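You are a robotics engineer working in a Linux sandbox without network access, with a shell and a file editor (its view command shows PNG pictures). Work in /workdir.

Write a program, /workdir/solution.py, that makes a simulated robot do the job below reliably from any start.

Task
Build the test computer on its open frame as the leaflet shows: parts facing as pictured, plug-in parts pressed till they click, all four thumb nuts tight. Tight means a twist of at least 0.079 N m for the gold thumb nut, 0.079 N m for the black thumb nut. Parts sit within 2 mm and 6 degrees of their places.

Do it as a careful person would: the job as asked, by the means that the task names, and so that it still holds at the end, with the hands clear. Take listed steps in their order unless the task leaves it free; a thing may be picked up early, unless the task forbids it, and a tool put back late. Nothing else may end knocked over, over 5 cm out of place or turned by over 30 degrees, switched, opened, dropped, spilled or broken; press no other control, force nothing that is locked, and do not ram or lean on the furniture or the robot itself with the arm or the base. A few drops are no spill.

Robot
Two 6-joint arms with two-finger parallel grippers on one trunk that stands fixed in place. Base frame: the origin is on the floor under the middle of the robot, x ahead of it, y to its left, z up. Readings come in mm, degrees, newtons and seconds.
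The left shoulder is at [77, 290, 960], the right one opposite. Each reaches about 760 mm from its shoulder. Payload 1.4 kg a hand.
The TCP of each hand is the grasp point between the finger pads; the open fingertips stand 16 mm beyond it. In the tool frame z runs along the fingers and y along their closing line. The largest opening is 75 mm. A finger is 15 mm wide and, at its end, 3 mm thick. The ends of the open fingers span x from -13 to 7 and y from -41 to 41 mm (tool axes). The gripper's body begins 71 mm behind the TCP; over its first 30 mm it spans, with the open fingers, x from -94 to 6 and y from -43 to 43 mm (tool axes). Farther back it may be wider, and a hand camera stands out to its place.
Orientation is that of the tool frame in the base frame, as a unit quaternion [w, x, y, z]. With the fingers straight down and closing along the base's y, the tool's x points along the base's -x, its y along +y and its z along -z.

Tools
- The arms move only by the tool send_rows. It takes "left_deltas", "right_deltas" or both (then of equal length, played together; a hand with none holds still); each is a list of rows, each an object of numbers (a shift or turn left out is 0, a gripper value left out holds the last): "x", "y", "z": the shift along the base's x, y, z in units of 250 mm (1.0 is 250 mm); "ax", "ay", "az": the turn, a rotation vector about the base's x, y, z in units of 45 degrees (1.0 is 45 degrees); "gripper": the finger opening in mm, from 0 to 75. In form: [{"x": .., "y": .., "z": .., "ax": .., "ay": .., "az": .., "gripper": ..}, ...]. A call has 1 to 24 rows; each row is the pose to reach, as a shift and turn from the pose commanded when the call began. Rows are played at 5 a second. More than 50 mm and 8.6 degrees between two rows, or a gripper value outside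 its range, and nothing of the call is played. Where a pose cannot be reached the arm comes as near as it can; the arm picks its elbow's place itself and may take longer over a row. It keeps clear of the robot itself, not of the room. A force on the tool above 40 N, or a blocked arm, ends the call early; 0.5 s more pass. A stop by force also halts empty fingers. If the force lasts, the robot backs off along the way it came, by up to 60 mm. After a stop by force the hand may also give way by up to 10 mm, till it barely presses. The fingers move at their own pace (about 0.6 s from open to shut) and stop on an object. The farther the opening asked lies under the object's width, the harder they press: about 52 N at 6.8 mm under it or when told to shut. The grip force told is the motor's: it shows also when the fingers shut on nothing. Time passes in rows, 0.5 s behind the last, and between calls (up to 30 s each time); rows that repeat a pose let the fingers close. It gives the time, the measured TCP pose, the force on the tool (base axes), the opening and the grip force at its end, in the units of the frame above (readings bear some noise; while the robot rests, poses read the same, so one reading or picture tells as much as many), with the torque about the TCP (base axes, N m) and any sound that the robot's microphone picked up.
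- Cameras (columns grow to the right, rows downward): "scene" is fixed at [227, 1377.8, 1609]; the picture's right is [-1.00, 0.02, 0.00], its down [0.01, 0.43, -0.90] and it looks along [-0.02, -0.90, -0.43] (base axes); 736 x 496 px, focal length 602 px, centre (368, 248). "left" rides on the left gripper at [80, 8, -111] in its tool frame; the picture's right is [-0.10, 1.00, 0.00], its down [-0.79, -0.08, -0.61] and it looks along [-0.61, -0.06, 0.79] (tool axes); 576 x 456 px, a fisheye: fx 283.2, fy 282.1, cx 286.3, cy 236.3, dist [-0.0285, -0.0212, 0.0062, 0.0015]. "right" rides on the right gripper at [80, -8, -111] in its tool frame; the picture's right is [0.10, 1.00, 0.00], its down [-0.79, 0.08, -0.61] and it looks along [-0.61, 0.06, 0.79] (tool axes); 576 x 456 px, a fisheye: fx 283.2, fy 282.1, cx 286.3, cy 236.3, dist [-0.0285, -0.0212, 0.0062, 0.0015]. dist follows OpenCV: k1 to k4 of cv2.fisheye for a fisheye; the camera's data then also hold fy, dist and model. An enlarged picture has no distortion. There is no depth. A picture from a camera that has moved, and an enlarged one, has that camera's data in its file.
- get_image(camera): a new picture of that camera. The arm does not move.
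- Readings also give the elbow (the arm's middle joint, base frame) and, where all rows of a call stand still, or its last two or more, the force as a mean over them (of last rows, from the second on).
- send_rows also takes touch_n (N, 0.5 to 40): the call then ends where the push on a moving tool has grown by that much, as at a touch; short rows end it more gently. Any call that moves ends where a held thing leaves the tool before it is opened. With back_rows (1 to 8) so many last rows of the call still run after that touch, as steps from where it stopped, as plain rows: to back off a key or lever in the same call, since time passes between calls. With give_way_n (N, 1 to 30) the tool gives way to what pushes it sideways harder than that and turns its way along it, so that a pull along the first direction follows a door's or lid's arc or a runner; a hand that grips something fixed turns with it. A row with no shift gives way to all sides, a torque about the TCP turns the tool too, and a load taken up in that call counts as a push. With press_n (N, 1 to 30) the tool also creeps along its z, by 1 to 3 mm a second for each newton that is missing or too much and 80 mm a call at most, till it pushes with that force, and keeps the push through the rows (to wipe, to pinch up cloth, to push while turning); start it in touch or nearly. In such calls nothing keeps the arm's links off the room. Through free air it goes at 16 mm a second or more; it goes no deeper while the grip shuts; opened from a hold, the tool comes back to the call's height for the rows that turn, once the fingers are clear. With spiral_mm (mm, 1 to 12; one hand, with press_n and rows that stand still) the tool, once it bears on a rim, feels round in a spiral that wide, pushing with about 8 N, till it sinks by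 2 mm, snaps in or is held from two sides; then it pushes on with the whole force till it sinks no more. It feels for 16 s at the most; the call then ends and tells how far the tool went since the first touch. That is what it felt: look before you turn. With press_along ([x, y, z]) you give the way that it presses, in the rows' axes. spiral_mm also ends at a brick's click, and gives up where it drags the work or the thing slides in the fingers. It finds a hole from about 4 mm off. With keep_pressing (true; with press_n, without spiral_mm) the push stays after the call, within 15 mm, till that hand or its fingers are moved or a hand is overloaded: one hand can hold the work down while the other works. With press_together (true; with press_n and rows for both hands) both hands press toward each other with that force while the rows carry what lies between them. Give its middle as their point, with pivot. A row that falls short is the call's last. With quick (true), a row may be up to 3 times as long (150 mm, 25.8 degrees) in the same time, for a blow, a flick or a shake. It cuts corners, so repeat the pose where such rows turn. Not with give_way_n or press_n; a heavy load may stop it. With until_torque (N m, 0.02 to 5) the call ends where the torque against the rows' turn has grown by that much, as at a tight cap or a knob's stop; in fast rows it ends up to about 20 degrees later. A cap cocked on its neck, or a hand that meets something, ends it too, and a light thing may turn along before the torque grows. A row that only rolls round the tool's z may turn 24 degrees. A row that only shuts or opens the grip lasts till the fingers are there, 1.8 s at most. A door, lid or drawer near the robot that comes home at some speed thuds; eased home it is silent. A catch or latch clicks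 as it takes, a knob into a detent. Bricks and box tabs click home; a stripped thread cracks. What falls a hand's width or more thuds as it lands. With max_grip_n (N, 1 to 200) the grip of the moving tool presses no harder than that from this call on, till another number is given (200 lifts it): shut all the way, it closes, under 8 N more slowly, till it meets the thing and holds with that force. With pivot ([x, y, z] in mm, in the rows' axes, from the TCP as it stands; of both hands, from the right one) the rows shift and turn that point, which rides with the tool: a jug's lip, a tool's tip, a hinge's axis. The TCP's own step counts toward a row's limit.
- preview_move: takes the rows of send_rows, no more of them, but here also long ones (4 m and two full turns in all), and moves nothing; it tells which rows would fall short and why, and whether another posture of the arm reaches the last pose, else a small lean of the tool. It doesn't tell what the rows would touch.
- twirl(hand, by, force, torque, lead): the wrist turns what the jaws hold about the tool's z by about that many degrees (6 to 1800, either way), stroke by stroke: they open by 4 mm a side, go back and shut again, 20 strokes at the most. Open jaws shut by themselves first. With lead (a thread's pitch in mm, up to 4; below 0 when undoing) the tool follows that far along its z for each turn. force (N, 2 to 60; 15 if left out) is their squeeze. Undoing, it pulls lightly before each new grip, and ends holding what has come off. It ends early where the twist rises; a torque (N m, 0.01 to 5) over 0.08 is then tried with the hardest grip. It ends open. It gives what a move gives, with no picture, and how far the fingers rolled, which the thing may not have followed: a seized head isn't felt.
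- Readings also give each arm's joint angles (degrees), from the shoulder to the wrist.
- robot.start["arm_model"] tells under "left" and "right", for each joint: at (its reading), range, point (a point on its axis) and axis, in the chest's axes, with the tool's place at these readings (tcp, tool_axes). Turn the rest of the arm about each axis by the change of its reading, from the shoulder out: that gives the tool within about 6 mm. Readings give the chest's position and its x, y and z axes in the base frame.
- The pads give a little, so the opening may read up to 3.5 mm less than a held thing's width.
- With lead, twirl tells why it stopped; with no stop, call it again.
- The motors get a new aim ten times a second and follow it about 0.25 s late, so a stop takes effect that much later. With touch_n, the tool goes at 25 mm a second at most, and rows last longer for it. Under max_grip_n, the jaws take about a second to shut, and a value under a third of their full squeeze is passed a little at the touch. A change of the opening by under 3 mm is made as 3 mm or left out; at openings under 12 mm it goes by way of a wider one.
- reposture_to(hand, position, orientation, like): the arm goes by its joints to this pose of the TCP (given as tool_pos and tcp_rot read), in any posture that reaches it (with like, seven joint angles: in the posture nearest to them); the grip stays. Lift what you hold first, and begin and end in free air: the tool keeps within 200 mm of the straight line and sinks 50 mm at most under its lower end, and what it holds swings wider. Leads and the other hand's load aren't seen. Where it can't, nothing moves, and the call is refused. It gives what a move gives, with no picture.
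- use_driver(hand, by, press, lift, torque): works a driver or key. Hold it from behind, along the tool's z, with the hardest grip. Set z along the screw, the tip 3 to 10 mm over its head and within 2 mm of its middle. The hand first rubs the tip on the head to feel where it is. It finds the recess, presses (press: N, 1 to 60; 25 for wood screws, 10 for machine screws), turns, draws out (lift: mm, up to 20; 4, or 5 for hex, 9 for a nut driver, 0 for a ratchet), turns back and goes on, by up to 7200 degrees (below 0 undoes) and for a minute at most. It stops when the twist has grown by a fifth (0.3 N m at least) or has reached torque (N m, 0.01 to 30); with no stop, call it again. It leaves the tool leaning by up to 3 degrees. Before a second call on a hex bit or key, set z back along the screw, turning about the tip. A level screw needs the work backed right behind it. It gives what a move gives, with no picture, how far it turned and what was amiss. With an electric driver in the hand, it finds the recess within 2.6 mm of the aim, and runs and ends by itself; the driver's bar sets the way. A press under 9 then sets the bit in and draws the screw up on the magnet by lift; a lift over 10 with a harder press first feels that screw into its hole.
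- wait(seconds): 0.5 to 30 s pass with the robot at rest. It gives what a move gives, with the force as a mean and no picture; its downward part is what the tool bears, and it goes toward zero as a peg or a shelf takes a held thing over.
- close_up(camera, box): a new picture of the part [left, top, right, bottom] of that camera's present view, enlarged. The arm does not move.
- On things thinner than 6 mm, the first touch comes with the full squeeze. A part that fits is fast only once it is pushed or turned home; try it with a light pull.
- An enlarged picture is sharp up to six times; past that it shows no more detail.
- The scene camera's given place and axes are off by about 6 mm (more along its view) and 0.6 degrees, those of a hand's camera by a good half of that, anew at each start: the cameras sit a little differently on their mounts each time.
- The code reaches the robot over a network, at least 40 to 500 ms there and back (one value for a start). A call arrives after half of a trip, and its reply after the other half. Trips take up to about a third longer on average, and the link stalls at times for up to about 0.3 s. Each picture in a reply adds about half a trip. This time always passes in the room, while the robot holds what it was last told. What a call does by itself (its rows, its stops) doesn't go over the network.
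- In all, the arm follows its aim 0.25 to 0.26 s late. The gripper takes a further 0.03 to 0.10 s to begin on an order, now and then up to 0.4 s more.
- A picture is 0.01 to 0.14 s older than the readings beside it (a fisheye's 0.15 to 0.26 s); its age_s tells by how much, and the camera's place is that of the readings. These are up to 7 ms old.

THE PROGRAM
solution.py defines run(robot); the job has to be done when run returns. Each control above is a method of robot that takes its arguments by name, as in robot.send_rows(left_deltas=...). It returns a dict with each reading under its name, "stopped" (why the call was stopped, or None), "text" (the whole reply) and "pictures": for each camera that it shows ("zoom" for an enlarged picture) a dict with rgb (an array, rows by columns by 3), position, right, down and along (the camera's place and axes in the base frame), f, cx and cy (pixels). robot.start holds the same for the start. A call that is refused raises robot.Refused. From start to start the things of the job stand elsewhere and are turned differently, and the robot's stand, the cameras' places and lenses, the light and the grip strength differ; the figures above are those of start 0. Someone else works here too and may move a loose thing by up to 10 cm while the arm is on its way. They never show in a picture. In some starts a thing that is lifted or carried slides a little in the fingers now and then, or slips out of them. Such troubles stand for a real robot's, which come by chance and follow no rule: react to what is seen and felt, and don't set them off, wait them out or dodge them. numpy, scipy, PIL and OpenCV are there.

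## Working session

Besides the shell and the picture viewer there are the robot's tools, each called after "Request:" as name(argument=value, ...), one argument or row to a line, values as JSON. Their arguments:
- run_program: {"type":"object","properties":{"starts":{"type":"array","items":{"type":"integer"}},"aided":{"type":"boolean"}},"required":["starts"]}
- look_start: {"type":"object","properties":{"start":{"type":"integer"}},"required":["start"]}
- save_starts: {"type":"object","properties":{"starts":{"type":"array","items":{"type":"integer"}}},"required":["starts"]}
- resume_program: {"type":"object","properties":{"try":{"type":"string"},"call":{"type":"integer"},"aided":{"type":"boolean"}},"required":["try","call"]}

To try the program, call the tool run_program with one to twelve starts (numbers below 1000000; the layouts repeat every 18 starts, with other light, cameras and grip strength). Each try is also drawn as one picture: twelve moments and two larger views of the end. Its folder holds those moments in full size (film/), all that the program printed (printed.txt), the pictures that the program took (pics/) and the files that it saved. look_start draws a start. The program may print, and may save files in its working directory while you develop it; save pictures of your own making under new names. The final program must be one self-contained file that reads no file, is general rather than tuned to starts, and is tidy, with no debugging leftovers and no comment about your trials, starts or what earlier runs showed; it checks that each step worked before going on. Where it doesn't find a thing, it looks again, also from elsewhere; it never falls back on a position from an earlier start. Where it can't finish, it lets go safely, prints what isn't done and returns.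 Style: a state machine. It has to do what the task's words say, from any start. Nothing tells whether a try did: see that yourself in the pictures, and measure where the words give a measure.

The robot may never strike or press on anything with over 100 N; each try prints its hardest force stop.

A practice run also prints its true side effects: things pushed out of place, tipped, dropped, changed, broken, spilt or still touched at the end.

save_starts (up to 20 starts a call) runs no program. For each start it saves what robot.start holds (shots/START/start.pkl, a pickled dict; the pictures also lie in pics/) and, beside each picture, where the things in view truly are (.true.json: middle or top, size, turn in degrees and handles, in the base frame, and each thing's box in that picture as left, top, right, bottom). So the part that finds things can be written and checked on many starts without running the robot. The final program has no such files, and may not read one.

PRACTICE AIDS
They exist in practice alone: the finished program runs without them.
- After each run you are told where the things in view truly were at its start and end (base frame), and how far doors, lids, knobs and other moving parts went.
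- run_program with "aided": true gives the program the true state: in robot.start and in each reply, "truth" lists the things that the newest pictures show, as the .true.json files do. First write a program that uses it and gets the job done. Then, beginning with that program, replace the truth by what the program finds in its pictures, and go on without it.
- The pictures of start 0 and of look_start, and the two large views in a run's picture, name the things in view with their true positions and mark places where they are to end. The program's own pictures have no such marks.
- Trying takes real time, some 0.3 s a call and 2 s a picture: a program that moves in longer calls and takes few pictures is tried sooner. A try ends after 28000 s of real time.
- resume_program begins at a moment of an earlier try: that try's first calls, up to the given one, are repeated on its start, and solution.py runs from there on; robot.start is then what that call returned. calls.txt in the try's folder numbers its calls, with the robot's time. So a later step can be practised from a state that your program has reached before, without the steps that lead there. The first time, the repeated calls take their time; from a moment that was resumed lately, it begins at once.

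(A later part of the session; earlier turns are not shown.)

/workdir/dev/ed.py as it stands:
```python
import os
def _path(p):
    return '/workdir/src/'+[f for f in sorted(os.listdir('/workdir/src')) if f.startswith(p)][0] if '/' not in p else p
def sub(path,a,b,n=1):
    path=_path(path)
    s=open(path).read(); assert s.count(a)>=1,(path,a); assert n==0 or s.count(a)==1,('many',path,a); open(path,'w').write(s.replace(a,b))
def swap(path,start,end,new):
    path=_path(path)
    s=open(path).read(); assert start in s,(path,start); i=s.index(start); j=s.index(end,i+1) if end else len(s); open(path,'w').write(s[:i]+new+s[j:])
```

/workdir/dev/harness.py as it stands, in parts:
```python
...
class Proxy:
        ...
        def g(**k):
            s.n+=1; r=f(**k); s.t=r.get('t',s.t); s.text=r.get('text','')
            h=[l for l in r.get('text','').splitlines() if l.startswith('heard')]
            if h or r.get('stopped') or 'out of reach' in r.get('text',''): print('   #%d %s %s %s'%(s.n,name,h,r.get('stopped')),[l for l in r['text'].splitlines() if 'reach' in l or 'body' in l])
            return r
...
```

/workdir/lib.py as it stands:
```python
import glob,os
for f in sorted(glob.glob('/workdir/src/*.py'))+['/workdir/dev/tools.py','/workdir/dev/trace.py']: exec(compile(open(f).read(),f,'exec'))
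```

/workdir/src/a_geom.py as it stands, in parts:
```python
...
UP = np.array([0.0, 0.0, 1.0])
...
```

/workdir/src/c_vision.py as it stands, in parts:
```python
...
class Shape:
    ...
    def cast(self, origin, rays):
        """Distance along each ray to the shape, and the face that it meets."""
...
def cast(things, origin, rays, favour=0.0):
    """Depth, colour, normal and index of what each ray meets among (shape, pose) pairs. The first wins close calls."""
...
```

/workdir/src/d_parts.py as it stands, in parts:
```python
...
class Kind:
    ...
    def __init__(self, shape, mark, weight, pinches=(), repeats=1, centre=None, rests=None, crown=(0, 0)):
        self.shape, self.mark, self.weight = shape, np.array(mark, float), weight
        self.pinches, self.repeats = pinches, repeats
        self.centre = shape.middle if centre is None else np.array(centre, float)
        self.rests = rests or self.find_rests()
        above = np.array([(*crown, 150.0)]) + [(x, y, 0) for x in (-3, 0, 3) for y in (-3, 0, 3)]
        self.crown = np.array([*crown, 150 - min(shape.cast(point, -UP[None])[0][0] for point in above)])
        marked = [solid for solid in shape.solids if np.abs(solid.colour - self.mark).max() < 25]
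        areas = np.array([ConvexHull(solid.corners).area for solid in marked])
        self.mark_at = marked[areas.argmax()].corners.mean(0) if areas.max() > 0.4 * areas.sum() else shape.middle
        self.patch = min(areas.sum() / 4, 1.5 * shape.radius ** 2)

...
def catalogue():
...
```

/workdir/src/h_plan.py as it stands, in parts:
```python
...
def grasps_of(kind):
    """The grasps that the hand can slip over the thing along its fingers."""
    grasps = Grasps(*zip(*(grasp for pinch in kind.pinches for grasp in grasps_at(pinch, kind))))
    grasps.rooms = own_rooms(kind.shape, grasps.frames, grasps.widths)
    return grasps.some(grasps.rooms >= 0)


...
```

```bash
cd /workdir; cat src/j_job.py dev/harness.py dev/go.py dev/trace.py dev/sim.py sims.sh mk.py
```

```text
# ------------------------------------------------------------------- the job

class Job:
    """The build as a state machine. Each state is a method that gives the name of the next one."""

    PATIENCE = 8

    def __init__(self, robot):
        self.robot, self.scene = robot, Scene(robot)
        self.skills = Skills(self.scene)
        self.planner, self.arms = self.skills.planner, self.scene.arms
        self.steps = seats(self.scene.computer)
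        self.goal = self.thing = self.move = self.hand = self.berth = self.failed = None
        self.pulls, self.lookouts, self.coaxings, self.start_afresh = 8, -1, 0, False
        self.state, self.troubles, self.searches, self.shunned = "survey", 0, 0, []

    def advance(self):
        try:
            self.state = getattr(self, self.state)()
        except (Trouble, self.robot.Refused) as trouble:
            print(f"Trouble in '{self.state}': {trouble}")
            self.troubles, self.failed = self.troubles + 1, self.state
            self.state = None if self.state == "finish" else "recover" if self.troubles < self.PATIENCE else "finish"

    def survey(self):
        for arm in self.arms:
            self.skills.park(arm)
        for arm, outlook in itertools.product(self.arms, OUTLOOKS):
            self.skills.look_from(arm, outlook, first=True)
        return "choose"

    def choose(self):
        """Takes up the next step of the leaflet, once the frame stands within easy reach."""
        if not self.steps:
            return "finish"
        self.goal = self.steps[0]
        if self.scene.computer.local is None or (self.searches < 3 and self.strays()):
            return "search"
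        if self.lookouts < 2 * len(NOOKS) - 1 and len(self.scene.placed()) < len(self.scene.things):
            return "search"
        if self.start_afresh and any(arm.load for arm in self.arms):
            self.goal = Aside(None)
            return self.decide([])
        self.start_afresh = False
        if self.pulls:
            return "arrange"
        if self.goal.started:
            return "tighten"
        things = [thing for thing in self.scene.named(self.goal.name) if thing.local is not None]
        return self.decide(things) if things else "search"

    def strays(self):
        """Where things were last that have since gone missing."""
        return [thing.last for thing in self.scene.things if thing.local is None and thing.last is not None]

    def decide(self, things):
        """Plans for the one of some things that is easiest to bring to the goal."""
        held = [arm.load for arm in self.arms if arm.load is not None]
        moves = [(self.planner.plan(thing, self.goal, self.shunned), thing) for thing in held or things]
        self.move, self.thing = min(moves, key=lambda entry: entry[0].cost if entry[0] else np.inf)
        trace("choose", self.thing.name, *((self.move.action, self.move.arm.side, self.move.cost, self.move.opening, (self.move.place @ self.move.grasp)[:3, 2], self.move.place[:3, 3]) if self.move else ()))
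        return self.move.action if self.move else "coax"

    def arrange(self):
        """Clears the way for the frame and plans the next pull at it."""
        computer = self.scene.computer
        self.berth = self.planner.berth() if self.berth is None else self.berth
        lane = self.planner.lane(self.berth, 22.0)
        things = [thing for thing in self.scene.placed() if thing is not computer and self.scene.is_loose(thing)
                  and lane.distance(apply(thing.pose, thing.shape.corners)).min() <= (-22.0 if thing.shape.radius > 40 else 0.0)]
        if self.planner.remoteness(computer.pose, self.berth) > (25.0 if self.berth[0, 3] < 460 else 12.0) or any(arm.load for arm in self.arms):
            if things or any(arm.load for arm in self.arms):
                self.goal = Aside(Relief([(lane, pose()), *self.planner.reserved()]))
                return self.decide(things)
            self.move = self.planner.pull(self.berth)
            trace("pull", gap(computer.pose, self.berth), *((self.move.arm.side, self.move.shift, self.move.grasp[:3, 3]) if self.move else ()))
            if self.move is not None:
                self.pulls -= 1
                return "draw"
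        self.pulls = 0
        return "choose"

    def draw(self):
        self.skills.draw(self.move)
        return "choose"

    def search(self):
        """Looks round for what is missing: first where a thing was last, then from another place each time."""
        self.searches += 1
        if self.searches > 44:
            raise Trouble(f"no {self.goal.name} is to be seen")
        if self.strays() and self.searches % 12 in (1, 2):
            self.skills.look_over(self.strays()[0], (0, 50, -50)[self.searches % 3])
        else:
            self.lookouts += 1
            rounds, k = divmod(self.lookouts // 2, len(NOOKS + OUTLOOKS))
            (x, y, z), yaw, pitch = (NOOKS + OUTLOOKS)[k]
            self.skills.look_from(self.arms[self.lookouts % 2], ((x, y - 25 * (rounds % 3), z), yaw + 15 * (rounds % 3), pitch))
        return "choose"

    def coax(self):
        """Plans for a thing that no grasp fits."""
        self.coaxings += 1
        self.move = Coaxer(self.planner).plan(self.thing) if self.thing.hand is None and self.coaxings < 25 else None
        if self.move is None:
            raise Trouble(f"the {self.thing.name} cannot be got hold of")
        trace("coax", self.thing.name, self.move.action, self.move.arm.side, self.move.cost, self.move.opening, self.move.shift, self.move.place[:3, 3])
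        return self.move.action

    def drag(self):
        self.skills.drag(self.move, self.thing)
        return "choose"

    def tip_up(self):
        self.skills.tip_up(self.move, self.thing)
        return "choose"

    def pick(self):
        self.skills.pick(self.move, self.thing)
        return "choose"

    def put_down(self):
        self.skills.put_down(self.move)
        return "choose"

    def hand_over(self):
        self.skills.hand_over(self.move, self.thing)
        return "choose"

    def deliver(self):
        if isinstance(self.goal, Aside):
            return "put_down"
        self.goal.local, self.hand = inverse(self.scene.computer.pose) @ self.move.place, self.move.arm
        if self.goal.screwed:
            self.skills.fasten(self.move, self.goal)
            return "tighten"
        self.goal.presses = 0
        self.skills.fit(self.move, self.goal)
        return "check"

    def tighten(self):
        self.hand = self.skills.tighten(self.thing, self.goal)
        return "check"

    def check(self):
        """A part is done when it is seen in its place and, if it is to, has clicked or got tight."""
        seat = self.goal
        across, height = self.skills.inspect(self.hand, self.thing, seat)
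        in_socket = across < 3.0 and height < seat.rim + 1.0
        if seat.plugged and in_socket and (not seat.fast and seat.presses < 3 or height > 2.2 and seat.presses < 1):
            return "press"
        if not seat.fast and (across > 2.0 or height > 2.0):
            if across == np.inf:
                self.thing.forget()
            raise Trouble(f"the {self.thing.name} does not sit right")
        if seat.plugged and not seat.fast:
            print(f"Not sure: the {seat.name} is down in its socket, but no click was heard")
        self.skills.join(self.thing, seat)
        self.steps.pop(0)
        self.troubles, self.searches, self.coaxings, self.shunned = 0, 0, 0, []
        return "choose"

    def press(self):
        self.hand = self.skills.press(self.thing, self.goal)
        self.goal.presses += 1
        return "check"

    def recover(self):
        """Gets the hands clear and has the next try go another way."""
        if self.move is not None and self.failed in ("pick", "hand_over", "draw"):
            self.shunned.append((self.move.arm, self.move.grasp))
        for arm in self.arms:
            self.skills.get_clear(arm)
        self.start_afresh = self.troubles % 2 == 0
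        return "choose"

    def finish(self):
        for step in self.steps:
            print(f"Not done: the {step.name}")
        for arm in self.arms:
            self.skills.park(arm)


def run(robot):
    job = Job(robot)
    while job.state is not None:
        job.advance()
import io, sys, types
class Proxy:
    def __init__(s,robot,n=0): s.t=0; s.text=robot.start.get('text',''); s._r=robot; s.n=n; s.start=robot.start; s.Refused=robot.Refused
    def __getattr__(s,name):
        if name.startswith('_'): raise AttributeError(name)
        f=getattr(s._r,name)
        def g(**k):
            s.n+=1; r=f(**k); s.t=r.get('t',s.t); s.text=r.get('text','')
            h=[l for l in r.get('text','').splitlines() if l.startswith('heard')]
            if h or r.get('stopped') or 'out of reach' in r.get('text',''): print('   #%d %s %s %s'%(s.n,name,h,r.get('stopped')),[l for l in r['text'].splitlines() if 'reach' in l or 'body' in l])
            return r
        return g
G=globals()
class Pk(pickle.Pickler):
    def persistent_id(s,o):
        if isinstance(o,Proxy): return 'robot'
        if isinstance(o,type) and G.get(o.__name__) is o and o.__module__==G['__name__']: return 'class:'+o.__name__
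        if 'Kind' in G and isinstance(o,Kind) and getattr(o,'key',None): return 'kind:'+o.key
        if isinstance(o,np.ndarray) and o.size>200000: return 'none'
        if isinstance(o,Relief): return 'none'
class Up(pickle.Unpickler):
    def persistent_load(s,p):
        if p=='robot': return s.robot
        if p=='none': return None
        if p.startswith('kind:'): return s.kinds[p[5:]]
        return G[p[6:]]
def save(robot,obj,tag=''):
    for n,k in obj.scene.kinds.items(): k.key=n
    with open('ck%04d.pkl'%robot.n,'wb') as f: Pk(f).dump((obj,TR['n']))
    open('ck%04d.txt'%robot.n,'w').write(robot.text)
    print('== checkpoint',robot.n,tag)
def restore(robot,run,call):
    robot=Proxy(robot,call)
    u=Up(open(glob.glob('/workdir/runs/%s*/ck%04d.pkl'%(run,call))[0],'rb')); u.robot=robot; u.kinds=catalogue()
    obj,TR['n']=u.load()
    sk=getattr(obj,'skills',obj); sk.planner.__dict__.pop('bare',None)
    for o,d in [(obj,dict(failed=None,start_afresh=False,hand=None,lookouts=20,coaxings=0))]+[(t,dict(last=None)) for t in obj.scene.things]+EXTRA(obj):
        for k,v in d.items(): o.__dict__.setdefault(k,v)
    for t in obj.scene.things:
        if t is not obj.scene.computer: t.shape=t.kind.shape
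    return robot,obj
import glob
def where(scene):
    for t in scene.things: print('  %-14s'%t.name,None if t.local is None else ((t.middle-scene.bench.pose[:3,3]).round(1).tolist(),round(heading(t.pose)),round(lean(t.pose))),t.seen)
def rel(K,thing,local):
    d=inverse(K.scene.computer.pose@local)@thing.pose; return 'rel %s %s'%(d[:3,3].round(2),turn_of(d).round(1))
def snap(K,A,points,margin=20):
    v=K.scene.zoom(A,points,margin); TR['n']+=1; cv2.imwrite('m%03d.jpg'%TR['n'],np.clip(v.rgb,0,255).astype(np.uint8)[::-1,::-1,::-1]); print('snap',TR['n'])

def drive(robot,job,until=None,stop_on_trouble=True,skip=(),patience=99,cap=4200):
    """runs the state machine with checkpoints"""
    t0=time.time()
    while job.state is not None:
        st=job.state
        if st=='choose' and job.troubles>=patience and job.steps:
            s=job.steps.pop(0); print('!!!! GIVING UP',s.name); job.troubles,job.searches,job.coaxings,job.shunned,job.start_afresh=0,0,0,[],True
            if s.name=='cooler': job.steps.pop(0)
        while job.state=='choose' and job.steps and job.steps[0].name in skip: job.steps.pop(0)
        if st not in('choose',): save(robot,job,'%s %s t=%.0f real=%.0f'%(st,job.thing and job.thing.name,robot.t,time.time()-t0))
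        if until and until(job): return
        if time.time()-t0>cap: print('!!!! TIME CAP'); return
        if st=='recover' and stop_on_trouble: return
        job.advance()
    print('END calls',robot.n,'t',robot.t,'real %.0f'%(time.time()-t0))
def fresh(job,keep=False):
    """new step definitions for a restored job"""
    new=seats(job.scene.computer); n=len(job.steps); 
    new=new[len(new)-n:]
    if n and job.goal is job.steps[0]:
        new[0].local=job.goal.local; new[0].__dict__.update({k:v for k,v in job.goal.__dict__.items() if k in('fast','started')}); job.goal=new[0]
    job.steps=new

def EXTRA(job): return [(a,dict(watching=False)) for a in job.arms]
def which(robot,options):
    """the (run, call) among some that this resumed start is"""
    best=None
    for run,call in options:
        lines=open(glob.glob('/workdir/runs/%s*/calls.txt'%run)[0]).read().splitlines()
        t=[float(l.split()[1]) for l in lines if l.split()[0]==str(call)]
        f=glob.glob('/workdir/runs/%s*/ck%04d.txt'%(run,call))
        if 't' in robot.start and t: d=abs(robot.start['t']-t[0])
        elif f:
            import difflib; d=1-difflib.SequenceMatcher(None,open(f[0]).read(),robot.start.get('text','')).ratio()
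        else: d=50
        if best is None or d<best[0]: best=d,run,call
    print('resuming',best); return best[1:]
OPT={}
def run(robot):
    if 'at' in OPT:
        robot,job=restore(robot,*(which(robot,OPT['at']) if isinstance(OPT['at'],list) else OPT['at'])); fresh(job)
        if 'state' in OPT: job.state=OPT['state']
        if 'prep' in OPT: OPT['prep'](job)
    else:
        robot=Proxy(robot); job=Job(robot)
    drive(robot,job,until=OPT.get('until'),stop_on_trouble=OPT.get('stop',False),skip=OPT.get('skip',()),patience=OPT.get('patience',99),cap=OPT.get('cap',4200))
import pickle, time, os
np.set_printoptions(linewidth=200,suppress=True,precision=2)
TR={'n':0,'save':True,'dir':'.','quiet':False}
def overlay(view,things,others=(),most=1500):
    im=np.ascontiguousarray(np.clip(view.rgb,0,255).astype(np.uint8))
    for k,(sh,T) in enumerate(things):
        o=Outline(view,sh,T,others,most)
        for p,w in zip(view.project(apply(T,o.points)),o.weight):
            cv2.circle(im,(int(round(p[0]*8)),int(round(p[1]*8))),6,(255,0,255) if w==1 else (255,255,0) if w>.5 else (0,255,255),-1,cv2.LINE_AA,3)
    return im
def trace(what,*a):
    if what in('measure','identify'):
        name,m,good,view,scene=a; TR['n']+=1
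        if not TR['quiet']: print('%03d %s %-13s %s q%.2f s%.2f c%.2f n%d su%.1f tw%s @%s'%(TR['n'],what[:4],name,'ok ' if good else 'BAD',m.quality,m.support,m.colours,m.count,m.surprise,m.twist.round(1),m.frame[:3,3].round(1)))
        if TR['save']:
            im=overlay(view,[(m.shape,m.frame)],m.others)[::-1,::-1].copy()
            cv2.putText(im,'%d %s %.2f'%(TR['n'],name,m.quality),(4,18),0,.6,(0,255,0) if good else (255,0,0),2)
            cv2.imwrite(os.path.join(TR['dir'],'m%03d.jpg'%TR['n']),im[...,::-1],[cv2.IMWRITE_JPEG_QUALITY,88])
    elif not TR['quiet']: print(what,*[np.round(x,2) if isinstance(x,(np.ndarray,float)) else x for x in a])
"""ideal execution of the whole plan in a true layout: sim.py N.. """
exec(open('/workdir/lib.py').read())
import json,sys
TR['quiet']=True
NAMES={'bare mainboard':'mainboard','black thumb nut':'black nut','gold thumb nut':'gold nut','chipset heat sink':'heat sink','contact frame':'contact frame','cooler fan':'fan','open test frame':'frame','start button module':'button','tower cooler':'cooler'}
MORE={4:[('gold nut',621,83)],6:[('gold nut',627,28),('gold nut',635,197)],8:[('gold nut',748,117),('black nut',735,46)]}
def truth(s):
    seen={}
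    for c in ('scene','left','right'):
        for t in json.load(open(f'/workdir/shots/{s}/pics/000_{c}.true.json'))['things']: seen[(t['name'],tuple(t['centre']))]=t
    return list(seen.values())
class R0:
    Refused=type('Refused',(Exception,),{})
def world(s):
    R=R0(); R.start=pickle.load(open(f'/workdir/shots/{s}/start.pkl','rb')); job=Job(R); S=job.scene; T=truth(s)
    B=[t for t in T if 'mainboard' in t['name']][0]['centre']; Z=np.zeros((6,6))
    S.bench.put(pose((B[0],B[1],740)),Z)
    for th,(n,st,_) in zip(S.things,STORED): th.put(S.bench.pose@st,Z)
    for t in T:
        n=NAMES.get(t['name'])
        if n in(None,'mainboard'): continue
        th=[x for x in S.named(n) if x.local is None or 'nut' not in n]
        if not th: continue
        th=th[0]; A=rz(t['yaw']+90)@ry(-t['tilt']); mid=(-16,0,53) if n=='cooler' else th.shape.middle
        P=pose(np.array(t['centre'])-A@mid,A)
        if n=='frame' or 'nut' in n or n=='heat sink': P[2,3]=740 if t['centre'][2]-t['size'][2]/2<742 else 744
        th.put(P,Z)
    for n,x,y in MORE.get(s,()):
        th=[x for x in S.named(n) if x.local is None]
        if th: th[0].put(pose((x,y,740)),Z)
    k=0
    for th in S.things:
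        if th.local is None: print('  (missing',th.name,')'); th.put(pose((B[0]-150+40*k,B[1]+135,740))@th.kind.rests[0],Z); k+=1
    for a in S.arms: a.oriented=True; a.goal=a.resting.copy(); a.posture.q=a.resting.copy(); a.opening=75.
    job.state='choose'; job.lookouts=99
    return job
def at(arm,tool): arm.goal=within_range(arm.calibration.exact(tool)); arm.posture.q=arm.goal.copy()
def desc(arm,tool):
    q=arm.calibration.exact(tool); return '%s%.0f/%.0f'%(arm.side[0],(180-lean(tool))*(-1 if tool[2,0]>0.02 else 1),q[2])
def play(job,verbose=True,only=None):
    S=job.scene; K=job.skills; Z=np.zeros((6,6)); out=[]; n=0
    def goto(arm,tool,opening=None):
        o=S.arms[arm is S.arms[0]]
        if opening is not None: arm.opening=opening
        if o.load is None: o.goal=o.resting.copy(); o.posture.q=o.resting.copy()
        K.planner.way(arm,within_range(arm.calibration.exact(tool))); at(arm,tool)
    while job.steps and n<400:
        st,m,th=job.state,job.move,job.thing; n+=1
        try:
            if st in('choose','arrange','coax'):
                t=time.time(); job.state=getattr(job,st)(); t=time.time()-t
                if t>8: out.append('[%s %.0fs]'%(st,t))
                continue
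            job.state='choose'
            if st=='pick':
                goto(m.arm,th.pose@m.grasp@backed(55),m.opening); out.append('\n  %s(%.0f): pick w%.0f %s'%(th.name,m.cost,m.width,desc(m.arm,th.pose@m.grasp)))
                at(m.arm,raised(th.pose@m.grasp,35)); th.put(inverse(m.grasp),Z,m.arm); th.width=m.arm.opening=m.width; m.arm.load=th
            elif st=='put_down' or st=='deliver' and isinstance(job.goal,Aside):
                goto(m.arm,raised(m.place,22)@m.grasp); out.append('down@%d,%d l%.0f %s'%(*m.place[:2,3],lean(m.place),desc(m.arm,m.place@m.grasp))); th.put(settled(th.kind,m.place,apply(m.place,th.shape.corners)[:,2].min()),Z); m.arm.load=None; at(m.arm,m.place@m.grasp@backed(55))
            elif st=='hand_over':
                g=th.hand; goto(g,m.place@inverse(th.local)); out.append('over %s -> w%.0f %s'%(desc(g,m.place@inverse(th.local)),m.width,desc(m.arm,m.place@m.grasp)))
                goto(m.arm,m.place@m.grasp@pose((0,0,-55)),m.opening); at(m.arm,m.place@m.grasp); g.load=None; th.put(inverse(m.grasp),Z,m.arm); m.arm.load=th; th.width=m.arm.opening=m.width
                at(g,g.tool@pose((0,0,-55))); K.planner.way(g,g.resting); g.goal=g.resting.copy(); g.posture.q=g.resting.copy()
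            elif st=='deliver':
                seat=job.goal; seat.local=inverse(S.computer.pose)@m.place; goto(m.arm,raised(m.place,seat.rim+16)@m.grasp); out.append('SEAT %s gap%.0f'%(desc(m.arm,m.place@m.grasp),(m.opening-m.width)/2))
                if seat.plugged: out.append('%.0fN'%m.arm.strength(m.arm.calibration.exact(m.place@m.grasp),inverse(m.grasp)[:3,3]))
                if False:
                    o=K.other(m.arm); p=K.planner.vantage(o,th)
                    if p is None: out.append('NOWIT')
                    else: E=o.chain.tool(p[-1])@o.calibration.mount; o.lens.eye=E; out.append('wit%.1f/%.1f'%(abs(E[:3,2]@m.arm.tool[:3,1]),S.exposure(o.lens,th)))
                th.put(m.place,Z); m.arm.load=None; at(m.arm,raised(m.place@m.grasp,50))
                if seat.screwed: _,e,a=max((K.strokes(x,th,seat) for x in S.arms),key=lambda o:o[0]); out.append('stroke%d tilt%.0f'%(a,180-lean(e)))
                elif len(seat.forces)!=1:
                    try: a,g,o=K.planner.prod(th,0); out.append('prod '+desc(a,th.pose@g)+'o%d=%.0fN'%(o,a.strength(a.calibration.exact(th.pose@g),(0,0,TIP))))
                    except Trouble: out.append('NOPROD')
                K.join(th,seat); job.steps.pop(0); job.coaxings=0
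            elif st=='draw': S.computer.put(m.place,Z); out.append('draw%d'%norm(m.shift))
            elif st=='drag':
                goto(m.arm,raised(th.pose@m.grasp,30),m.opening); out.append('\n  drag %s %s o%d %s'%(th.name,m.shift[:2].round(),m.opening,desc(m.arm,th.pose@m.grasp))); th.put(m.place,Z); at(m.arm,raised(m.place@m.grasp,45))
            elif st=='tip_up':
                tools=m.place@tipping_path(m.grasp)[0]; out.append('tip@%d,%d h%d flip%d %s'%(*(m.place-S.bench.pose)[:2,3],heading(m.place),m.grasp,desc(m.arm,tools[0]))); goto(m.arm,raised(tools[0],40),m.opening)
                th.put(m.place@pose((8.5,0,40),rz(0 if th.pose[2,0]>0 else 180)),Z); at(m.arm,raised(tools[-1],45))
            else: raise Trouble('state '+st)
        except Trouble as e:
            out.append('\n  !!! %s %s: %s'%(st,job.thing and job.thing.name,e)); job.state='choose'; job.coaxings=0
            if job.pulls: job.pulls=0; continue
            seat=job.steps.pop(0)
            for a in S.arms:
                a.load=None; a.goal=a.resting.copy(); a.posture.q=a.resting.copy()
            if job.thing in S.things: K.join(job.thing,seat)
    return ' '.join(out)
if __name__=='__main__':
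    for s in map(int,sys.argv[1:]):
        t=time.time(); job=world(s); txt=play(job); open('/tmp/sim%d.txt'%s,'w').write('L%d %.0fs frame@%s\n%s\n'%(s,time.time()-t,job.scene.computer.pose[:2,3].round(),txt))
#!/bin/bash
# shows only the unusual lines of the plan tests
for s in $@; do python3 - $s <<'PY'
import sys,re
L=open('/tmp/sim%s.txt'%sys.argv[1]).read().split('\n'); print(L[0])
out=[]
for l in L[1:]:
    m=re.match(r'\s*([a-z ]+)\((\d+)\)',l)
    if l.strip() and (not m or int(m.group(2))>=8 or 'NOPROD' in l or m.group(1) in('cooler','fan')): out.append(l.strip())
print('   '+'\n   '.join(out).replace('\n   drag',' | drag'))
PY
done
#!/usr/bin/env python3
"""mk.py [dev script] -> solution.py (with trace + harness); mk.py final -> clean build"""
import sys,glob,re
src=''.join(open(f).read() for f in sorted(glob.glob('/workdir/src/*.py')))
if sys.argv[1]=='final':
    out=re.sub(r'(?m)^\s*trace\(.*\)\n','',src)
else:
    out=src+'\n'+open('/workdir/dev/trace.py').read()+open('/workdir/dev/harness.py').read()+open(sys.argv[1]).read()
    for a in sys.argv[2:]: out+='\n'+a
compile(out,'solution.py','exec'); open('/workdir/solution.py','w').write(out)
```

```bash
cd /workdir; cp -r src old/src_1520; cat > /tmp/t1.py <<'EOF'
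exec(open('/workdir/lib.py').read())
K=catalogue()
for n,k in K.items():
    t=time.time(); g=grasps_of(k); print(n,len(g.frames),np.bincount(g.rooms,minlength=3),'%.1fs'%(time.time()-t),k.crown,len(k.rests))
EOF
export OMP_NUM_THREADS=1; python3 /tmp/t1.py; (python3 dev/sim.py 0 2 6 > /tmp/so0.txt 2>&1 &  python3 dev/sim.py 7 9 16 > /tmp/so1.txt 2>&1; wait); cat /tmp/so0.txt /tmp/so1.txt; ./sims.sh 0 2 6 7 9 16
```

```text
frame 116 [  0   1 115] 0.5s [ 0.   0.  10.6] 1
mainboard 16 [ 0  0 16] 0.2s [0. 0. 3.] 2
gold nut 1056 [   0    0 1056] 0.3s [ 0.    0.   14.85] 3
black nut 1056 [   0    0 1056] 0.3s [ 0.    0.   14.85] 3
processor 20 [ 0  0 20] 0.0s [0.  0.  4.7] 2
contact frame 208 [  0   0 208] 0.1s [  0.   0. -inf] 3
heat sink 216 [  0   0 216] 0.2s [ 0.   0.  17.9] 3
power module 172 [  0   0 172] 0.1s [ 0.  0. 38.] 3
memory 425 [  0   0 425] 0.2s [ 0.   0.  32.8] 3
cooler 487 [  0   0 487] 0.9s [  0.    0.  105.8] 7
fan 696 [  0   0 696] 0.5s [ 0.  0. 40.] 3
button 176 [  0   0 176] 0.1s [ 0.   0.  21.1] 3
drive 768 [  0   0 768] 0.4s [  0.   0. 100.] 4
card 469 [  0   0 469] 0.3s [ 0.   9.5 66. ] 4
L0 56s frame@[433. 154.]
   button(9): pick w16 r0/70 down@557,-117 l90 r0/49 draw65
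   gold nut(8): pick w14 r30/115 SEAT r30/89 gap7 stroke240 tilt0
   heat sink(11): pick w20 l30/44 SEAT l30/111 gap7 34N prod l0/103o0=44N
   black nut(10): pick w14 l30/44 SEAT l30/120 gap7 stroke240 tilt0
   black nut(13): pick w14 r30/112 SEAT r30/47 gap7 stroke240 tilt0
   cooler(33): pick w37 r62/72 over r76/143 -> w36 l74/92 SEAT l-30/58 gap7 29N prod l0/75o0=39N tip@-131,-654 h90 flip-90 r20/85
   fan(21): pick w25 r45/151 over r48/123 -> w25 l-37/102 SEAT l-15/74 gap7 prod l0/86o0=44N
   button(20): pick w16 l45/62 down@460,360 l21 l-24/82
   card(19): pick w17 r60/137 over r36/104 -> w17 l-32/92 SEAT l0/86 gap7 47N prod l0/93o50=40N
L2 39s frame@[482.  -2.]
   button(12): pick w16 r45/111 down@540,-300 l90 r45/122 draw65 draw65 draw50 draw25
   processor(11): pick w40 l15/96 SEAT l15/44 gap5
   heat sink(10): pick w20 r30/108 SEAT r30/65 gap7 18N prod l0/58o0=32N
   black nut(28): pick w14 r15/48 down@520,-350 l21 r35/114
   black nut(10): pick w14 r30/105 SEAT r30/60 gap7 stroke230 tilt10 | drag black nut [-60.   2.] o0 l55/52
   black nut(19): pick w14 l45/55 SEAT l45/85 gap7 stroke230 tilt10
   cooler(26): pick w37 r13/68 over r-57/95 -> w36 l76/148 SEAT l-15/68 gap7 17N prod l20/45o0=22N
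   fan(10): pick w25 r15/53 SEAT r15/54 gap7 prod l20/56o28=24N
   button(20): pick w16 r45/122 down@430,-510 l21 r-24/66
   card(8): pick w17 r30/90 SEAT r30/56 gap7 15N prod l0/47o50=31N
L6 58s frame@[454.  63.]
   button(8): pick w16 r0/116 down@500,-200 l90 r0/73 draw50
   gold nut(8): pick w14 l30/60 SEAT l30/133 gap7 stroke240 tilt0
   gold nut(18): pick w14 r45/51 SEAT r45/125 gap7 stroke240 tilt0
   heat sink(9): pick w20 l30/56 SEAT l30/118 gap7 19N prod l0/84o0=37N
   black nut(9): pick w14 r30/72 SEAT r30/71 gap7 stroke230 tilt10 | drag cooler [14. 20.] o0 r-15/61 | drag cooler [-20. 110.] o0 r30/74 | drag cooler [-5. 25.] o0 r30/63
   cooler(25): pick w37 r81/61 over r-43/87 -> w36 l77/133 SEAT l0/56 gap7 33N prod l10/52o30=32N | drag fan [-79.  12.] o54 r0/59 tip@-59,-654 h90 flip-90 r20/59
   fan(25): pick w25 r0/89 down@490,-420 l0 r0/79
   fan(10): pick w25 r30/84 SEAT r30/62 gap7 prod l10/67o28=35N
   button(20): pick w16 r-15/62 down@390,-90 l21 r54/141
   card(18): pick w17 r45/138 SEAT r45/46 gap7 14N prod l0/74o50=35N
L7 117s frame@[629. 186.]
   black nut(21): pick w14 l0/99 down@420,110 l0 l0/92
   !!! coax gold nut: the gold nut cannot be got hold of
   !!! coax mainboard: the mainboard cannot be got hold of
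   gold nut(9): pick w14 l30/116 SEAT l30/71 gap7 stroke140 tilt20
   !!! coax processor: the processor cannot be got hold of
   !!! coax contact frame: the contact frame cannot be got hold of
   heat sink(25): pick w20 r30/99 down@430,120 l0 r30/72
   heat sink(9): pick w20 l30/121 SEAT l30/77 gap7 16N prod l10/56o0=19N
   black nut(13): pick w14 l30/116 SEAT l30/40 gap7 stroke110 tilt40
   black nut(40): pick w14 r30/93 down@470,80 l0 r30/72
   black nut(22): pick w14 l45/117 SEAT l45/62 gap7 stroke90 tilt40
   power module(21): pick w8 l45/31 SEAT l45/79 gap7 12N prod l20/51o0=15N | drag cooler [ 2. 60.] o0 l-30/60 | drag cooler [-75.  35.] o0 l30/66 | drag cooler [-40.  30.] o0 l15/75 | drag cooler [-30.  15.] o0 l15/92
   cooler(40): pick w37 r-18/41 over r71/116 -> w3 l67/71 SEAT l45/94 gap3 10N prod l20/40o0=15N | drag fan [-29.   4.] o54 r0/73 tip@-119,-654 h90 flip-90 r20/64
   fan(60): pick w25 r30/117 down@460,110 l0 r30/76
   fan(45): pick w25 l-60/87 SEAT l-60/33 gap5 prod l20/61o0=15N
   button(27): pick w16 r-15/72 down@470,80 l21 r54/87
   button(9): pick w16 l30/103 SEAT l30/61 gap7 17N prod l30/56o0=17N
   drive(32): pick w7 l60/51 SEAT l60/78 gap7 10N prod l40/59o0=10N
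   card(44): pick w17 r15/55 over r58/122 -> w50 l43/79 over l51/89 -> w17 r40/80 over r-32/88 -> w17 l53/122 SEAT l15/52 gap5 18N prod l20/62o0=16N
L9 88s frame@[500.  75.]
   button(9): pick w16 r15/60 down@542,-97 l90 r15/49 draw65
   button(10): pick w16 r30/81 down@589,-160 l90 r30/72 draw65 draw35
   mainboard(8): pick w27 l15/54 SEAT l15/70 gap7
   gold nut(10): pick w14 l30/115 SEAT l30/57 gap7 stroke40 tilt20
   processor(8): pick w40 l15/96 SEAT l15/62 gap5
   heat sink(24): pick w20 r0/72 down@470,-70 l0 r0/65
   heat sink(9): pick w20 l30/75 SEAT l30/69 gap3 17N prod l10/51o0=19N
   black nut(8): pick w14 l30/88 SEAT l30/66 gap7 stroke130 tilt30
   power module(19): pick w8 r15/104 down@479,-70 l0 r15/71
   memory(16): pick w7 r-30/59 over r34/102 -> w7 l56/123 SEAT l15/85 gap7 20N prod l0/61o46=26N
   memory(19): pick w7 r-30/50 over r34/102 -> w7 l56/123 SEAT l15/87 gap3 20N prod l0/63o46=26N
   cooler(33): pick w37 l60/35 over l-80/134 -> w36 r-69/156 SEAT r30/53 gap7 16N prod l-10/53o30=23N | drag fan [ 28. -17.] o0 r45/65 | drag fan [ 10. -30.] o0 r45/53 | drag fan [ -5. -50.] o0 r55/40 | drag fan [-30. -30.] o0 r55/53 | drag fan [-45. -15.] o54 r55/58 | drag fan [-125.    0.] o54 r45/68 | drag fan [-90.   5.] o54 r15/64 tip@-159,-654 h90 flip-90 r20/59
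   fan(31): pick w25 r45/146 over r46/103 -> w25 l56/105 SEAT l45/107 gap7 prod l10/52o0=26N
   button(38): pick w16 r30/72 down@477,-77 l90 r30/54
   button(20): pick w16 l30/74 down@500,320 l21 l-39/62
   drive(18): pick w7 r60/123 over r36/102 -> w7 l-32/95 SEAT l0/66 gap7 37N prod l0/65o24=40N
   card(62): pick w17 r15/64 over r58/122 -> w50 l43/79 over l51/89 -> w17 r40/79 SEAT r-45/25 gap7 12N prod l20/47o0=15N
L16 99s frame@[483. 116.]
   button(19): pick w16 l45/147 down@430,50 l21 l-24/84
   gold nut(12): pick w14 l30/121 SEAT l30/46 gap7 stroke120 tilt40
   gold nut(21): pick w14 r0/101 down@470,-40 l0 r0/62
   heat sink(9): pick w20 r30/116 SEAT r30/64 gap7 18N prod l10/55o0=25N
   black nut(8): pick w14 r30/116 SEAT r30/60 gap7 stroke230 tilt0
   black nut(18): pick w14 r45/123 SEAT r45/57 gap7 stroke240 tilt0
   power module(34): pick w8 r60/153 over r55/110 -> w8 l55/121 SEAT l45/127 gap7 14N prod l0/72o17=34N
   memory(24): pick w7 r-45/93 over r-26/78 -> w7 l33/103 SEAT l0/47 gap7 26N prod l0/56o0=25N
   memory(25): pick w7 r15/73 over r35/98 -> w7 l-20/62 SEAT l-30/66 gap3 16N prod l-10/52o0=21N
   cooler(21): pick w3 r45/70 over r33/122 -> w36 l35/97 SEAT l0/81 gap7 25N prod l10/63o30=34N
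   fan(39): pick w25 r0/49 down@510,-370 l0 r0/67
   fan(20): pick w25 r45/74 over r48/117 -> w25 l-37/102 SEAT l-15/72 gap7 prod l10/59o0=27N
   button(19): pick w16 r0/97 down@470,-40 l0 r0/68
   drive(19): pick w7 r45/109 over r41/104 -> w7 l42/112 SEAT l30/129 gap7 16N prod l0/87o24=40N
   card(19): pick w17 r60/128 over r36/103 -> w17 l45/95 SEAT l15/72 gap7 24N prod l10/49o0=26N
```

```bash
cd /workdir; python3 - <<'EOF'
exec(open('dev/ed.py').read())
sub('d_parts' if False else '/workdir/src/d_parts.py',"self.crown = np.array([*crown, 150 - min(shape.cast(point, -UP[None])[0][0] for point in above)])","self.crown = np.array([*crown, 150 - min(150, *(shape.cast(point, -UP[None])[0][0] for point in above))])")
EOF
./mk.py dev/go.py "OPT.update(skip=('gold nut','black nut','heat sink','power module','memory','button','drive'),patience=4,cap=2600)"; export OMP_NUM_THREADS=1; (nohup nice -n 19 python3 dev/sim.py 1 3 4 5 8 10 11 12 13 14 15 17 > /tmp/so0.txt 2>&1 &)
```

```text
(no output)
```

Request:
run_program(
  starts=[18,24],
)

```text
start 18: the program ran to its end; ended at 558 s after 291 calls; force stops 0; side effects: wpc cooler is still touched; picture: runs/047_start18/film.png
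truly, at the start (base frame, mm): open test frame middle [518.0, 145.0, 756.0], turned -87.0 degrees; bare mainboard middle [565.0, 395.0, 776.0], turned -90.0 degrees; desktop processor middle [410.0, 455.0, 758.0], turned -95.0 degrees; contact frame middle [436.0, 363.0, 757.0], turned -90.0 degrees; gold thumb nut middle [363.0, 226.0, 747.0], turned -22.0 degrees; black thumb nut middle [397.0, -7.0, 747.0], turned 172.0 degrees; purple memory module middle [399.0, -110.0, 760.0], turned -90.0 degrees; gold thumb nut middle [361.0, -50.0, 747.0], turned 178.0 degrees; black thumb nut middle [647.0, 142.0, 747.0], turned -165.0 degrees; purple memory module middle [440.0, -110.0, 760.0], turned -90.0 degrees; chipset heat sink middle [366.0, 99.0, 749.0], turned 111.0 degrees; start button module middle [358.0, 32.0, 748.0], turned 87.0 degrees; plug-in power module middle [420.0, -227.0, 763.0], turned -90.0 degrees; tower cooler middle [720.0, -120.0, 767.0], turned 80.0 degrees; cooler fan middle [432.0, -299.0, 755.0], turned -7.0 degrees; slim graphics card middle [565.0, -230.0, 783.0], turned -90.0 degrees
truly, at the end (base frame, mm): open test frame middle [460.0, 126.0, 756.0], turned -89.0 degrees; bare mainboard middle [460.0, 145.0, 777.0], turned -89.0 degrees; desktop processor middle [476.0, 134.0, 768.0], turned -89.0 degrees; contact frame middle [477.0, 134.0, 772.0], turned 91.0 degrees; gold thumb nut middle [453.0, 438.0, 751.0], turned 71.0 degrees; black thumb nut middle [397.0, -7.0, 747.0], turned 172.0 degrees; purple memory module middle [399.0, -110.0, 760.0], turned -90.0 degrees; gold thumb nut middle [361.0, -50.0, 747.0], turned 178.0 degrees; black thumb nut middle [647.0, 142.0, 747.0], turned -165.0 degrees; purple memory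 module middle [439.0, -110.0, 760.0], turned -90.0 degrees; chipset heat sink middle [473.0, -154.0, 753.0], turned 91.0 degrees; start button module middle [552.0, -62.0, 752.0], turned 45.0 degrees; plug-in power module middle [420.0, -227.0, 763.0], turned -90.0 degrees; tower cooler middle [377.0, -410.0, 952.0], turned 173.0 degrees; cooler fan middle [432.0, -299.0, 755.0], turned -7.0 degrees; slim graphics card middle [565.0, -230.0, 783.0], turned -90.0 degrees
 s0.59 c0.49 n353 su1.0 tw[ 0.3 -0.2 -0.6  0.1 -0.  -0.4] @[462.8 144.3 794.3]
Trouble in 'deliver': the computer is not where it was
== checkpoint 264 recover cooler t=512 real=606
   #267 send_rows [] stopped in row 11 (right hand): the arm was blocked; the commanded pose is now the measured one []
Trouble in 'recover': the right arm was stopped: stopped in row 11 (right hand): the arm was blocked; the commanded pose is now the measured one
== checkpoint 268 recover cooler t=520 real=614
   #271 send_rows [] stopped in row 13 (right hand): the arm was blocked; the commanded pose is now the measured one []
Trouble in 'recover': the right arm was stopped: stopped in row 13 (right hand): the arm was blocked; the commanded pose is now the measured one
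== checkpoint 272 recover cooler t=526 real=622
   #275 send_rows [] stopped in row 10 (right hand): the arm was blocked; the commanded pose is now the measured one []
Trouble in 'recover': the right arm was stopped: stopped in row 10 (right hand): the arm was blocked; the commanded pose is now the measured one
== checkpoint 276 recover cooler t=532 real=634
   #279 send_rows [] stopped in row 12 (right hand): the arm was blocked; the commanded pose is now the measured one []
Trouble in 'recover': the right arm was stopped: stopped in row 12 (right hand): the arm was blocked; the commanded pose is now the measured one
== checkpoint 280 recover cooler t=538 real=645
   #282 send_rows [] stopped in row 11 (right hand): the arm was blocked; the commanded pose is now the measured one []
Trouble in 'recover': the right arm was stopped: stopped in row 11 (right hand): the arm was blocked; the commanded pose is now the measured one
== checkpoint 283 recover cooler t=542 real=655
   #285 send_rows [] stopped in row 10 (right hand): the arm was blocked; the commanded pose is now the measured one []
Trouble in 'recover': the right arm was stopped: stopped in row 10 (right hand): the arm was blocked; the commanded pose is now the measured one
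== checkpoint 286 recover cooler t=547 real=663
   #288 send_rows [] stopped in row 8 (right hand): the arm was blocked; the commanded pose is now the measured one []
Trouble in 'recover': the right arm was stopped: stopped in row 8 (right hand): the arm was blocked; the commanded pose is now the measured one
== checkpoint 289 finish cooler t=551 real=671
Not done: the cooler
Not done: the fan
Not done: the button
Not done: the drive
Not done: the card
END calls 291 t 557.9 real 681

start 24: the program ran to its end; ended at 1386 s after 669 calls; force stops 0; side effects: none; picture: runs/047_start24/film.png
truly, at the start (base frame, mm): open test frame middle [495.0, 35.0, 756.0], turned -90.0 degrees; bare mainboard middle [515.0, 295.0, 776.0], turned -90.0 degrees; desktop processor middle [360.0, 358.0, 758.0], turned -92.0 degrees; contact frame middle [365.0, 260.0, 759.0], turned -90.0 degrees; gold thumb nut middle [627.0, 28.0, 747.0], turned -25.0 degrees; black thumb nut middle [310.0, -27.0, 747.0], turned -75.0 degrees; purple memory module middle [349.0, -210.0, 760.0], turned -90.0 degrees; gold thumb nut middle [635.0, 197.0, 747.0], turned -111.0 degrees; black thumb nut middle [347.0, 7.0, 747.0], turned -97.0 degrees; purple memory module middle [390.0, -210.0, 760.0], turned -90.0 degrees; chipset heat sink middle [297.0, -230.0, 749.0], turned 53.0 degrees; start button module middle [308.0, -82.0, 748.0], turned 54.0 degrees; plug-in power module middle [370.0, -327.0, 763.0], turned -90.0 degrees; tower cooler middle [612.0, -171.0, 773.0], turned -138.0 degrees; cooler fan middle [534.0, -427.0, 752.0], turned -5.0 degrees; slim graphics card middle [515.0, -330.0, 783.0], turned -90.0 degrees
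truly, at the end (base frame, mm): open test frame middle [464.0, 53.0, 756.0], turned -91.0 degrees; bare mainboard middle [464.0, 72.0, 777.0], turned -91.0 degrees; contact frame middle [480.0, 60.0, 772.0], turned -91.0 degrees; gold thumb nut middle [627.0, 28.0, 747.0], turned -25.0 degrees; black thumb nut middle [310.0, -27.0, 747.0], turned -75.0 degrees; purple memory module middle [349.0, -210.0, 760.0], turned -90.0 degrees; gold thumb nut middle [635.0, 197.0, 747.0], turned -111.0 degrees; black thumb nut middle [361.0, 420.0, 747.0], turned -7.0 degrees; purple memory module middle [390.0, -210.0, 760.0], turned -90.0 degrees; chipset heat sink middle [297.0, -230.0, 749.0], turned 53.0 degrees; start button module middle [308.0, -82.0, 748.0], turned 54.0 degrees; plug-in power module middle [370.0, -327.0, 763.0], turned -90.0 degrees; tower cooler middle [465.0, 60.0, 824.0], turned -91.0 degrees; cooler fan middle [446.0, 61.0, 841.0], turned -92.0 degrees; slim graphics card middle [482.0, 155.0, 804.0], turned -91.0 degrees; test drive middle [495.0, -273.0, 794.0], turned -90.0 degrees
-0.5 -1.4 11. ] 
== checkpoint 631 check card t=1313 real=1441
170 meas frame         ok  q0.55 s0.57 c0.53 n296 su1.8 tw[-1.4  0.4 -1.  -0.1  0.2  0.2] @[451.5  51.  739.1]
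171 meas card*         ok  q0.49 s0.55 c0.45 n582 su1.7 tw[-0.1  3.6 -2.2 -6.2 -2.4 -0.1] @[472.1 146.2 764.5]
172 meas frame         ok  q0.51 s0.53 c0.50 n162 su1.3 tw[-0.   0.4 -0.1 -0.   0.  -0.1] @[452.9  51.1 740.1]
173 meas card          ok  q0.52 s0.56 c0.49 n624 su1.6 tw[-1.1 -0.2  0.8  0.1  0.4  0. ] @[470.9 146.  765.3]
inspect [ 0.13 -0.55] 0.77 4.18
== checkpoint 634 press card t=1314 real=1446
174 meas frame         ok  q0.59 s0.67 c0.51 n201 su2.3 tw[-0.5  0.6  0.5  0.4 -0.1 -0.1] @[452.7  51.8 740.7]
175 meas card          ok  q0.53 s0.56 c0.51 n578 su1.7 tw[-0.2 -0.6 -0.5  0.   0.   0.2] @[470.9 145.6 765. ]
press 14.0 [-1.06 -1.87  0.13] [-0.48  0.52  0.09] [ 1.7  1.2 12.2] 
press 21.0 [-1.1  -2.53 -1.35] [-0.73  0.28 -0.06] [-1.4  3.1 18.8] 
press 27.0 [-1.16 -2.53 -2.32] [-0.88  0.59 -0.04] [-1.2  4.3 24.2] 
press 31.0 [-1.27 -3.01 -3.3 ] [-0.96  0.51 -0.03] [-1.7  5.2 28. ] 
press 35.0 [-3.35 -2.29 -8.87] [-0.72  1.23 -0.13] [ 1.2  5.  31.5] 
== checkpoint 650 check card t=1351 real=1486
176 meas frame         ok  q0.62 s0.67 c0.57 n176 su2.5 tw[-0.6 -1.1  0.5  0.1 -0.1 -0.2] @[452.5  49.9 740.7]
177 meas card*         ok  q0.54 s0.55 c0.52 n595 su1.6 tw[-1.3  3.2 -3.2 -4.  -2.3  0.2] @[471.1 146.9 763.5]
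inspect [0.26 0.71] -1.54 2.11
== checkpoint 652 press card t=1353 real=1489
178 meas frame         ok  q0.62 s0.68 c0.58 n194 su1.7 tw[ 1.1  0.6 -0.1  0.1 -0.1  0.1] @[454.1  51.4 740.3]
179 meas card          ok  q0.49 s0.51 c0.48 n589 su1.2 tw[ 0.   0.3  0.2 -0.4  0.1  0.1] @[471.2 146.9 763.7]
press 14.0 [-1.14 -3.08 -0.11] [-0.69  0.42 -0.05] [-0.4  1.6 12.5] 
press 21.0 [-1.06 -3.65 -1.58] [-0.84  0.25 -0.04] [ 0.8  2.3 19.9] 
press 27.0 [-1.05 -4.24 -2.55] [-0.99  0.25 -0.02] [ 1.1  2.5 26.4] 
press 31.0 [-1.83 -3.94 -4.34] [-0.76  0.48 -0.2 ] [ 0.   3.1 28.9] 
   #664 send_rows ['heard: snap'] None []
press 35.0 [ -2.13  -3.8  -10.22] [-0.84  0.88 -0.19] [ 0.7  4.  32.5] heard: snap
== checkpoint 666 check card t=1380 real=1521
180 meas frame         ok  q0.63 s0.68 c0.58 n178 su1.8 tw[-0.6 -0.9  0.3  0.  -0.  -0.2] @[452.3  49.9 740.6]
181 meas card          ok  q0.55 s0.56 c0.54 n610 su1.9 tw[-0.3 -0.7  0.3  0.2 -0.6  0.4] @[471.  145.7 763.6]
inspect [ 0.24 -0.6 ] 0.08 0.98
== checkpoint 668 finish card t=1381 real=1523
END calls 669 t 1386.2 real 1526
```

```bash
cd /workdir; cat p.sh; grep -E "^Trouble|GIVING|^choose|^coax|^inspect|Not |heard|stopped|^pull|^drawn" runs/047_start24/printed.txt | cut -c1-200; echo; grep -n "deliver card" runs/047_start24/printed.txt
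```

```text
#!/bin/bash
# p.sh NNN [from-line] : printed log without good measurements
for d in runs/$1*; do echo "#### $d"; grep -v " meas .* ok \|^ \[" $d/printed.txt | tail -n +${2:-1} | cut -c1-${W:-140}; done
choose black nut pick left 1.92 26.9 [-0.  0. -1.] [335.39   6.29 740.04]
choose black nut deliver left 0.32 26.9 [-0. -0. -1.] [350.   420.   740.02]
pull (57.15600841477753, 0.0603836208870123) right [-43.3  25.    0. ] [ 70.75 -62.19  30.11]
drawn [-43.3  25.    0. ] [-35.04  20.57   3.09] (41.030697980185685, 1.580827789410799) [ 9.8 -5.3 -7. ] 8.1
choose mainboard pick left 5.67 40.7 [-0.    0.26 -0.97] [504.25 293.13 761.49]
choose mainboard deliver left 1.93 40.7 [ 0.    0.26 -0.97] [454.14  69.61 762.29]
inspect [ 0.26 -0.09] -1.27 1.09
choose processor pick left 6.58 53.4 [ 0. -0. -1.] [349.4  356.78 755.99]
choose processor deliver left 3.2 49.4 [-0.  0. -1.] [468.49  58.98 766.03]
inspect [ 1.33 -0.08] -0.36 0.31
choose contact frame pick left 5.44 31.4 [ 0.01  0.   -1.  ] [354.32 258.67 756.44]
choose contact frame deliver left 2.08 27.4 [-0.  0. -1.] [468.67  58.66 768.12]
inspect [0.46 0.07] 0.06 4.21
Trouble in 'check': the contact frame does not sit right
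choose contact frame pick left 5.59 31.4 [ 0.07 -0.   -1.  ] [469.14  58.45 770.25]
choose contact frame deliver left 1.27 31.4 [-0.  0. -1.] [468.79  58.42 768.12]
inspect [-0.61  0.55] -0.11 0.31
choose cooler
coax cooler drag right -40.1 0.0 [ 9.25 32.09  0.  ] [ 642.59 -172.55  803.51]
choose cooler
coax cooler drag right -37.03 0.0 [ 9.89 26.56  0.  ] [ 637.24 -165.99  808.96]
choose cooler
coax cooler drag right -50.78 0.0 [ 13.98 100.77   0.  ] [645.07 -72.85 808.35]
choose cooler
coax cooler drag right -45.14 0.0 [ 9.   55.91  0.  ] [ 638.82 -120.64  798.03]
choose cooler
coax cooler drag right -48.52 0.0 [ 1.51 77.36  0.  ] [634.43 -51.85 800.56]
choose cooler
coax cooler drag right -47.29 0.0 [-58.9  -29.31   0.  ] [ 581.   -133.41  803.7 ]
choose cooler
coax cooler drag right -46.2 0.0 [-51.07 -28.38   0.  ] [ 586.19 -133.41  803.41]
choose cooler
coax cooler drag right -47.48 0.0 [-60.11 -27.09   0.  ] [ 575.87 -133.96  804.66]
choose cooler
coax cooler drag right -47.06 0.0 [-57.55 -25.06   0.  ] [ 576.01 -134.18  802.36]
choose cooler
coax cooler drag right -47.03 0.0 [-57.6  -24.57   0.  ] [ 575.82 -133.78  804.79]
choose cooler
coax cooler drag right -47.49 0.0 [-61.16 -23.1    0.  ] [ 570.93 -133.76  803.66]
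choose cooler
coax cooler drag right -48.11 0.0 [-65.3  -22.67   0.  ] [ 571.36 -133.45  806.  ]
choose cooler
coax cooler drag right -47.85 0.0 [-64.16 -19.43   0.  ] [ 566.12 -133.17  804.13]
choose cooler
coax cooler drag right -47.88 0.0 [-64.53 -18.95   0.  ] [ 566.44 -132.57  805.82]
choose cooler
coax cooler drag right -46.52 0.0 [-58.44 -10.5    0.  ] [ 571.73 -127.29  804.24]
choose cooler
coax cooler drag right -47.52 0.0 [-62.71 -17.85   0.  ] [ 566.46 -132.24  805.74]
Trouble in 'search': the right arm was stopped: out of reach
choose cooler
coax cooler drag right -51.3 0.0 [-88.13 -21.94   0.  ] [ 546.19 -136.52  806.9 ]
choose cooler pick left 16.05 49.2 [ 0.01 -0.77 -0.64] [ 492.62 -178.36  788.82]
choose cooler deliver left 12.03 49.2 [-0.02 -0.71 -0.71] [469.15  59.02 769.87]
inspect [0.3  0.19] 1.82 2.14
   #520 send_rows ['heard: snap'] None []
press 27.0 [-2.64 -0.24 -6.38] [-0.19  0.94 -0.09] [-1.1 -0.6 26.3] heard: snap
inspect [-0.13  0.32] 0.41 0.54
choose fan
coax fan drag right -45.9 54.0 [-37.88   9.33   0.  ] [ 485.   -420.    752.55]
choose fan
coax fan drag right -48.05 54.0 [-48.86   7.33   0.  ] [ 435.   -415.    752.38]
choose fan
coax fan tip_up right 7.98 0.0 None [ 431.51 -360.94  744.  ]
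choose fan pick right 24.71 38.4 [ 0.    0.01 -1.  ] [ 433.51 -353.85  784.04]
choose fan put_down right 23.44 38.4 [ 0.  0. -1.] [ 490. -420.  780.]
choose fan pick right 10.72 38.4 [ 0.   -0.5  -0.87] [ 491.14 -419.33  780.  ]
choose fan deliver right 4.75 38.4 [ 0.01  0.5  -0.87] [435.29  58.88 837.95]
Trouble in 'deliver': the computer is not where it was
choose fan deliver right 4.63 38.4 [ 0.01  0.49 -0.87] [435.73  57.64 837.91]
inspect [-0.39  0.23] 1.7 1.89
choose card pick right 16.46 30.1 [ 0.7  -0.02 -0.71] [ 503.07 -339.71  744.07]
choose card deliver right 12.95 30.1 [ 0.7  -0.01 -0.71] [469.28 144.04 762.67]
inspect [ 0.13 -0.55] 0.77 4.18
inspect [0.26 0.71] -1.54 2.11
   #664 send_rows ['heard: snap'] None []
press 35.0 [ -2.13  -3.8  -10.22] [-0.84  0.88 -0.19] [ 0.7  4.  32.5] heard: snap
inspect [ 0.24 -0.6 ] 0.08 0.98

426:== checkpoint 611 deliver card t=1258 real=1356
```

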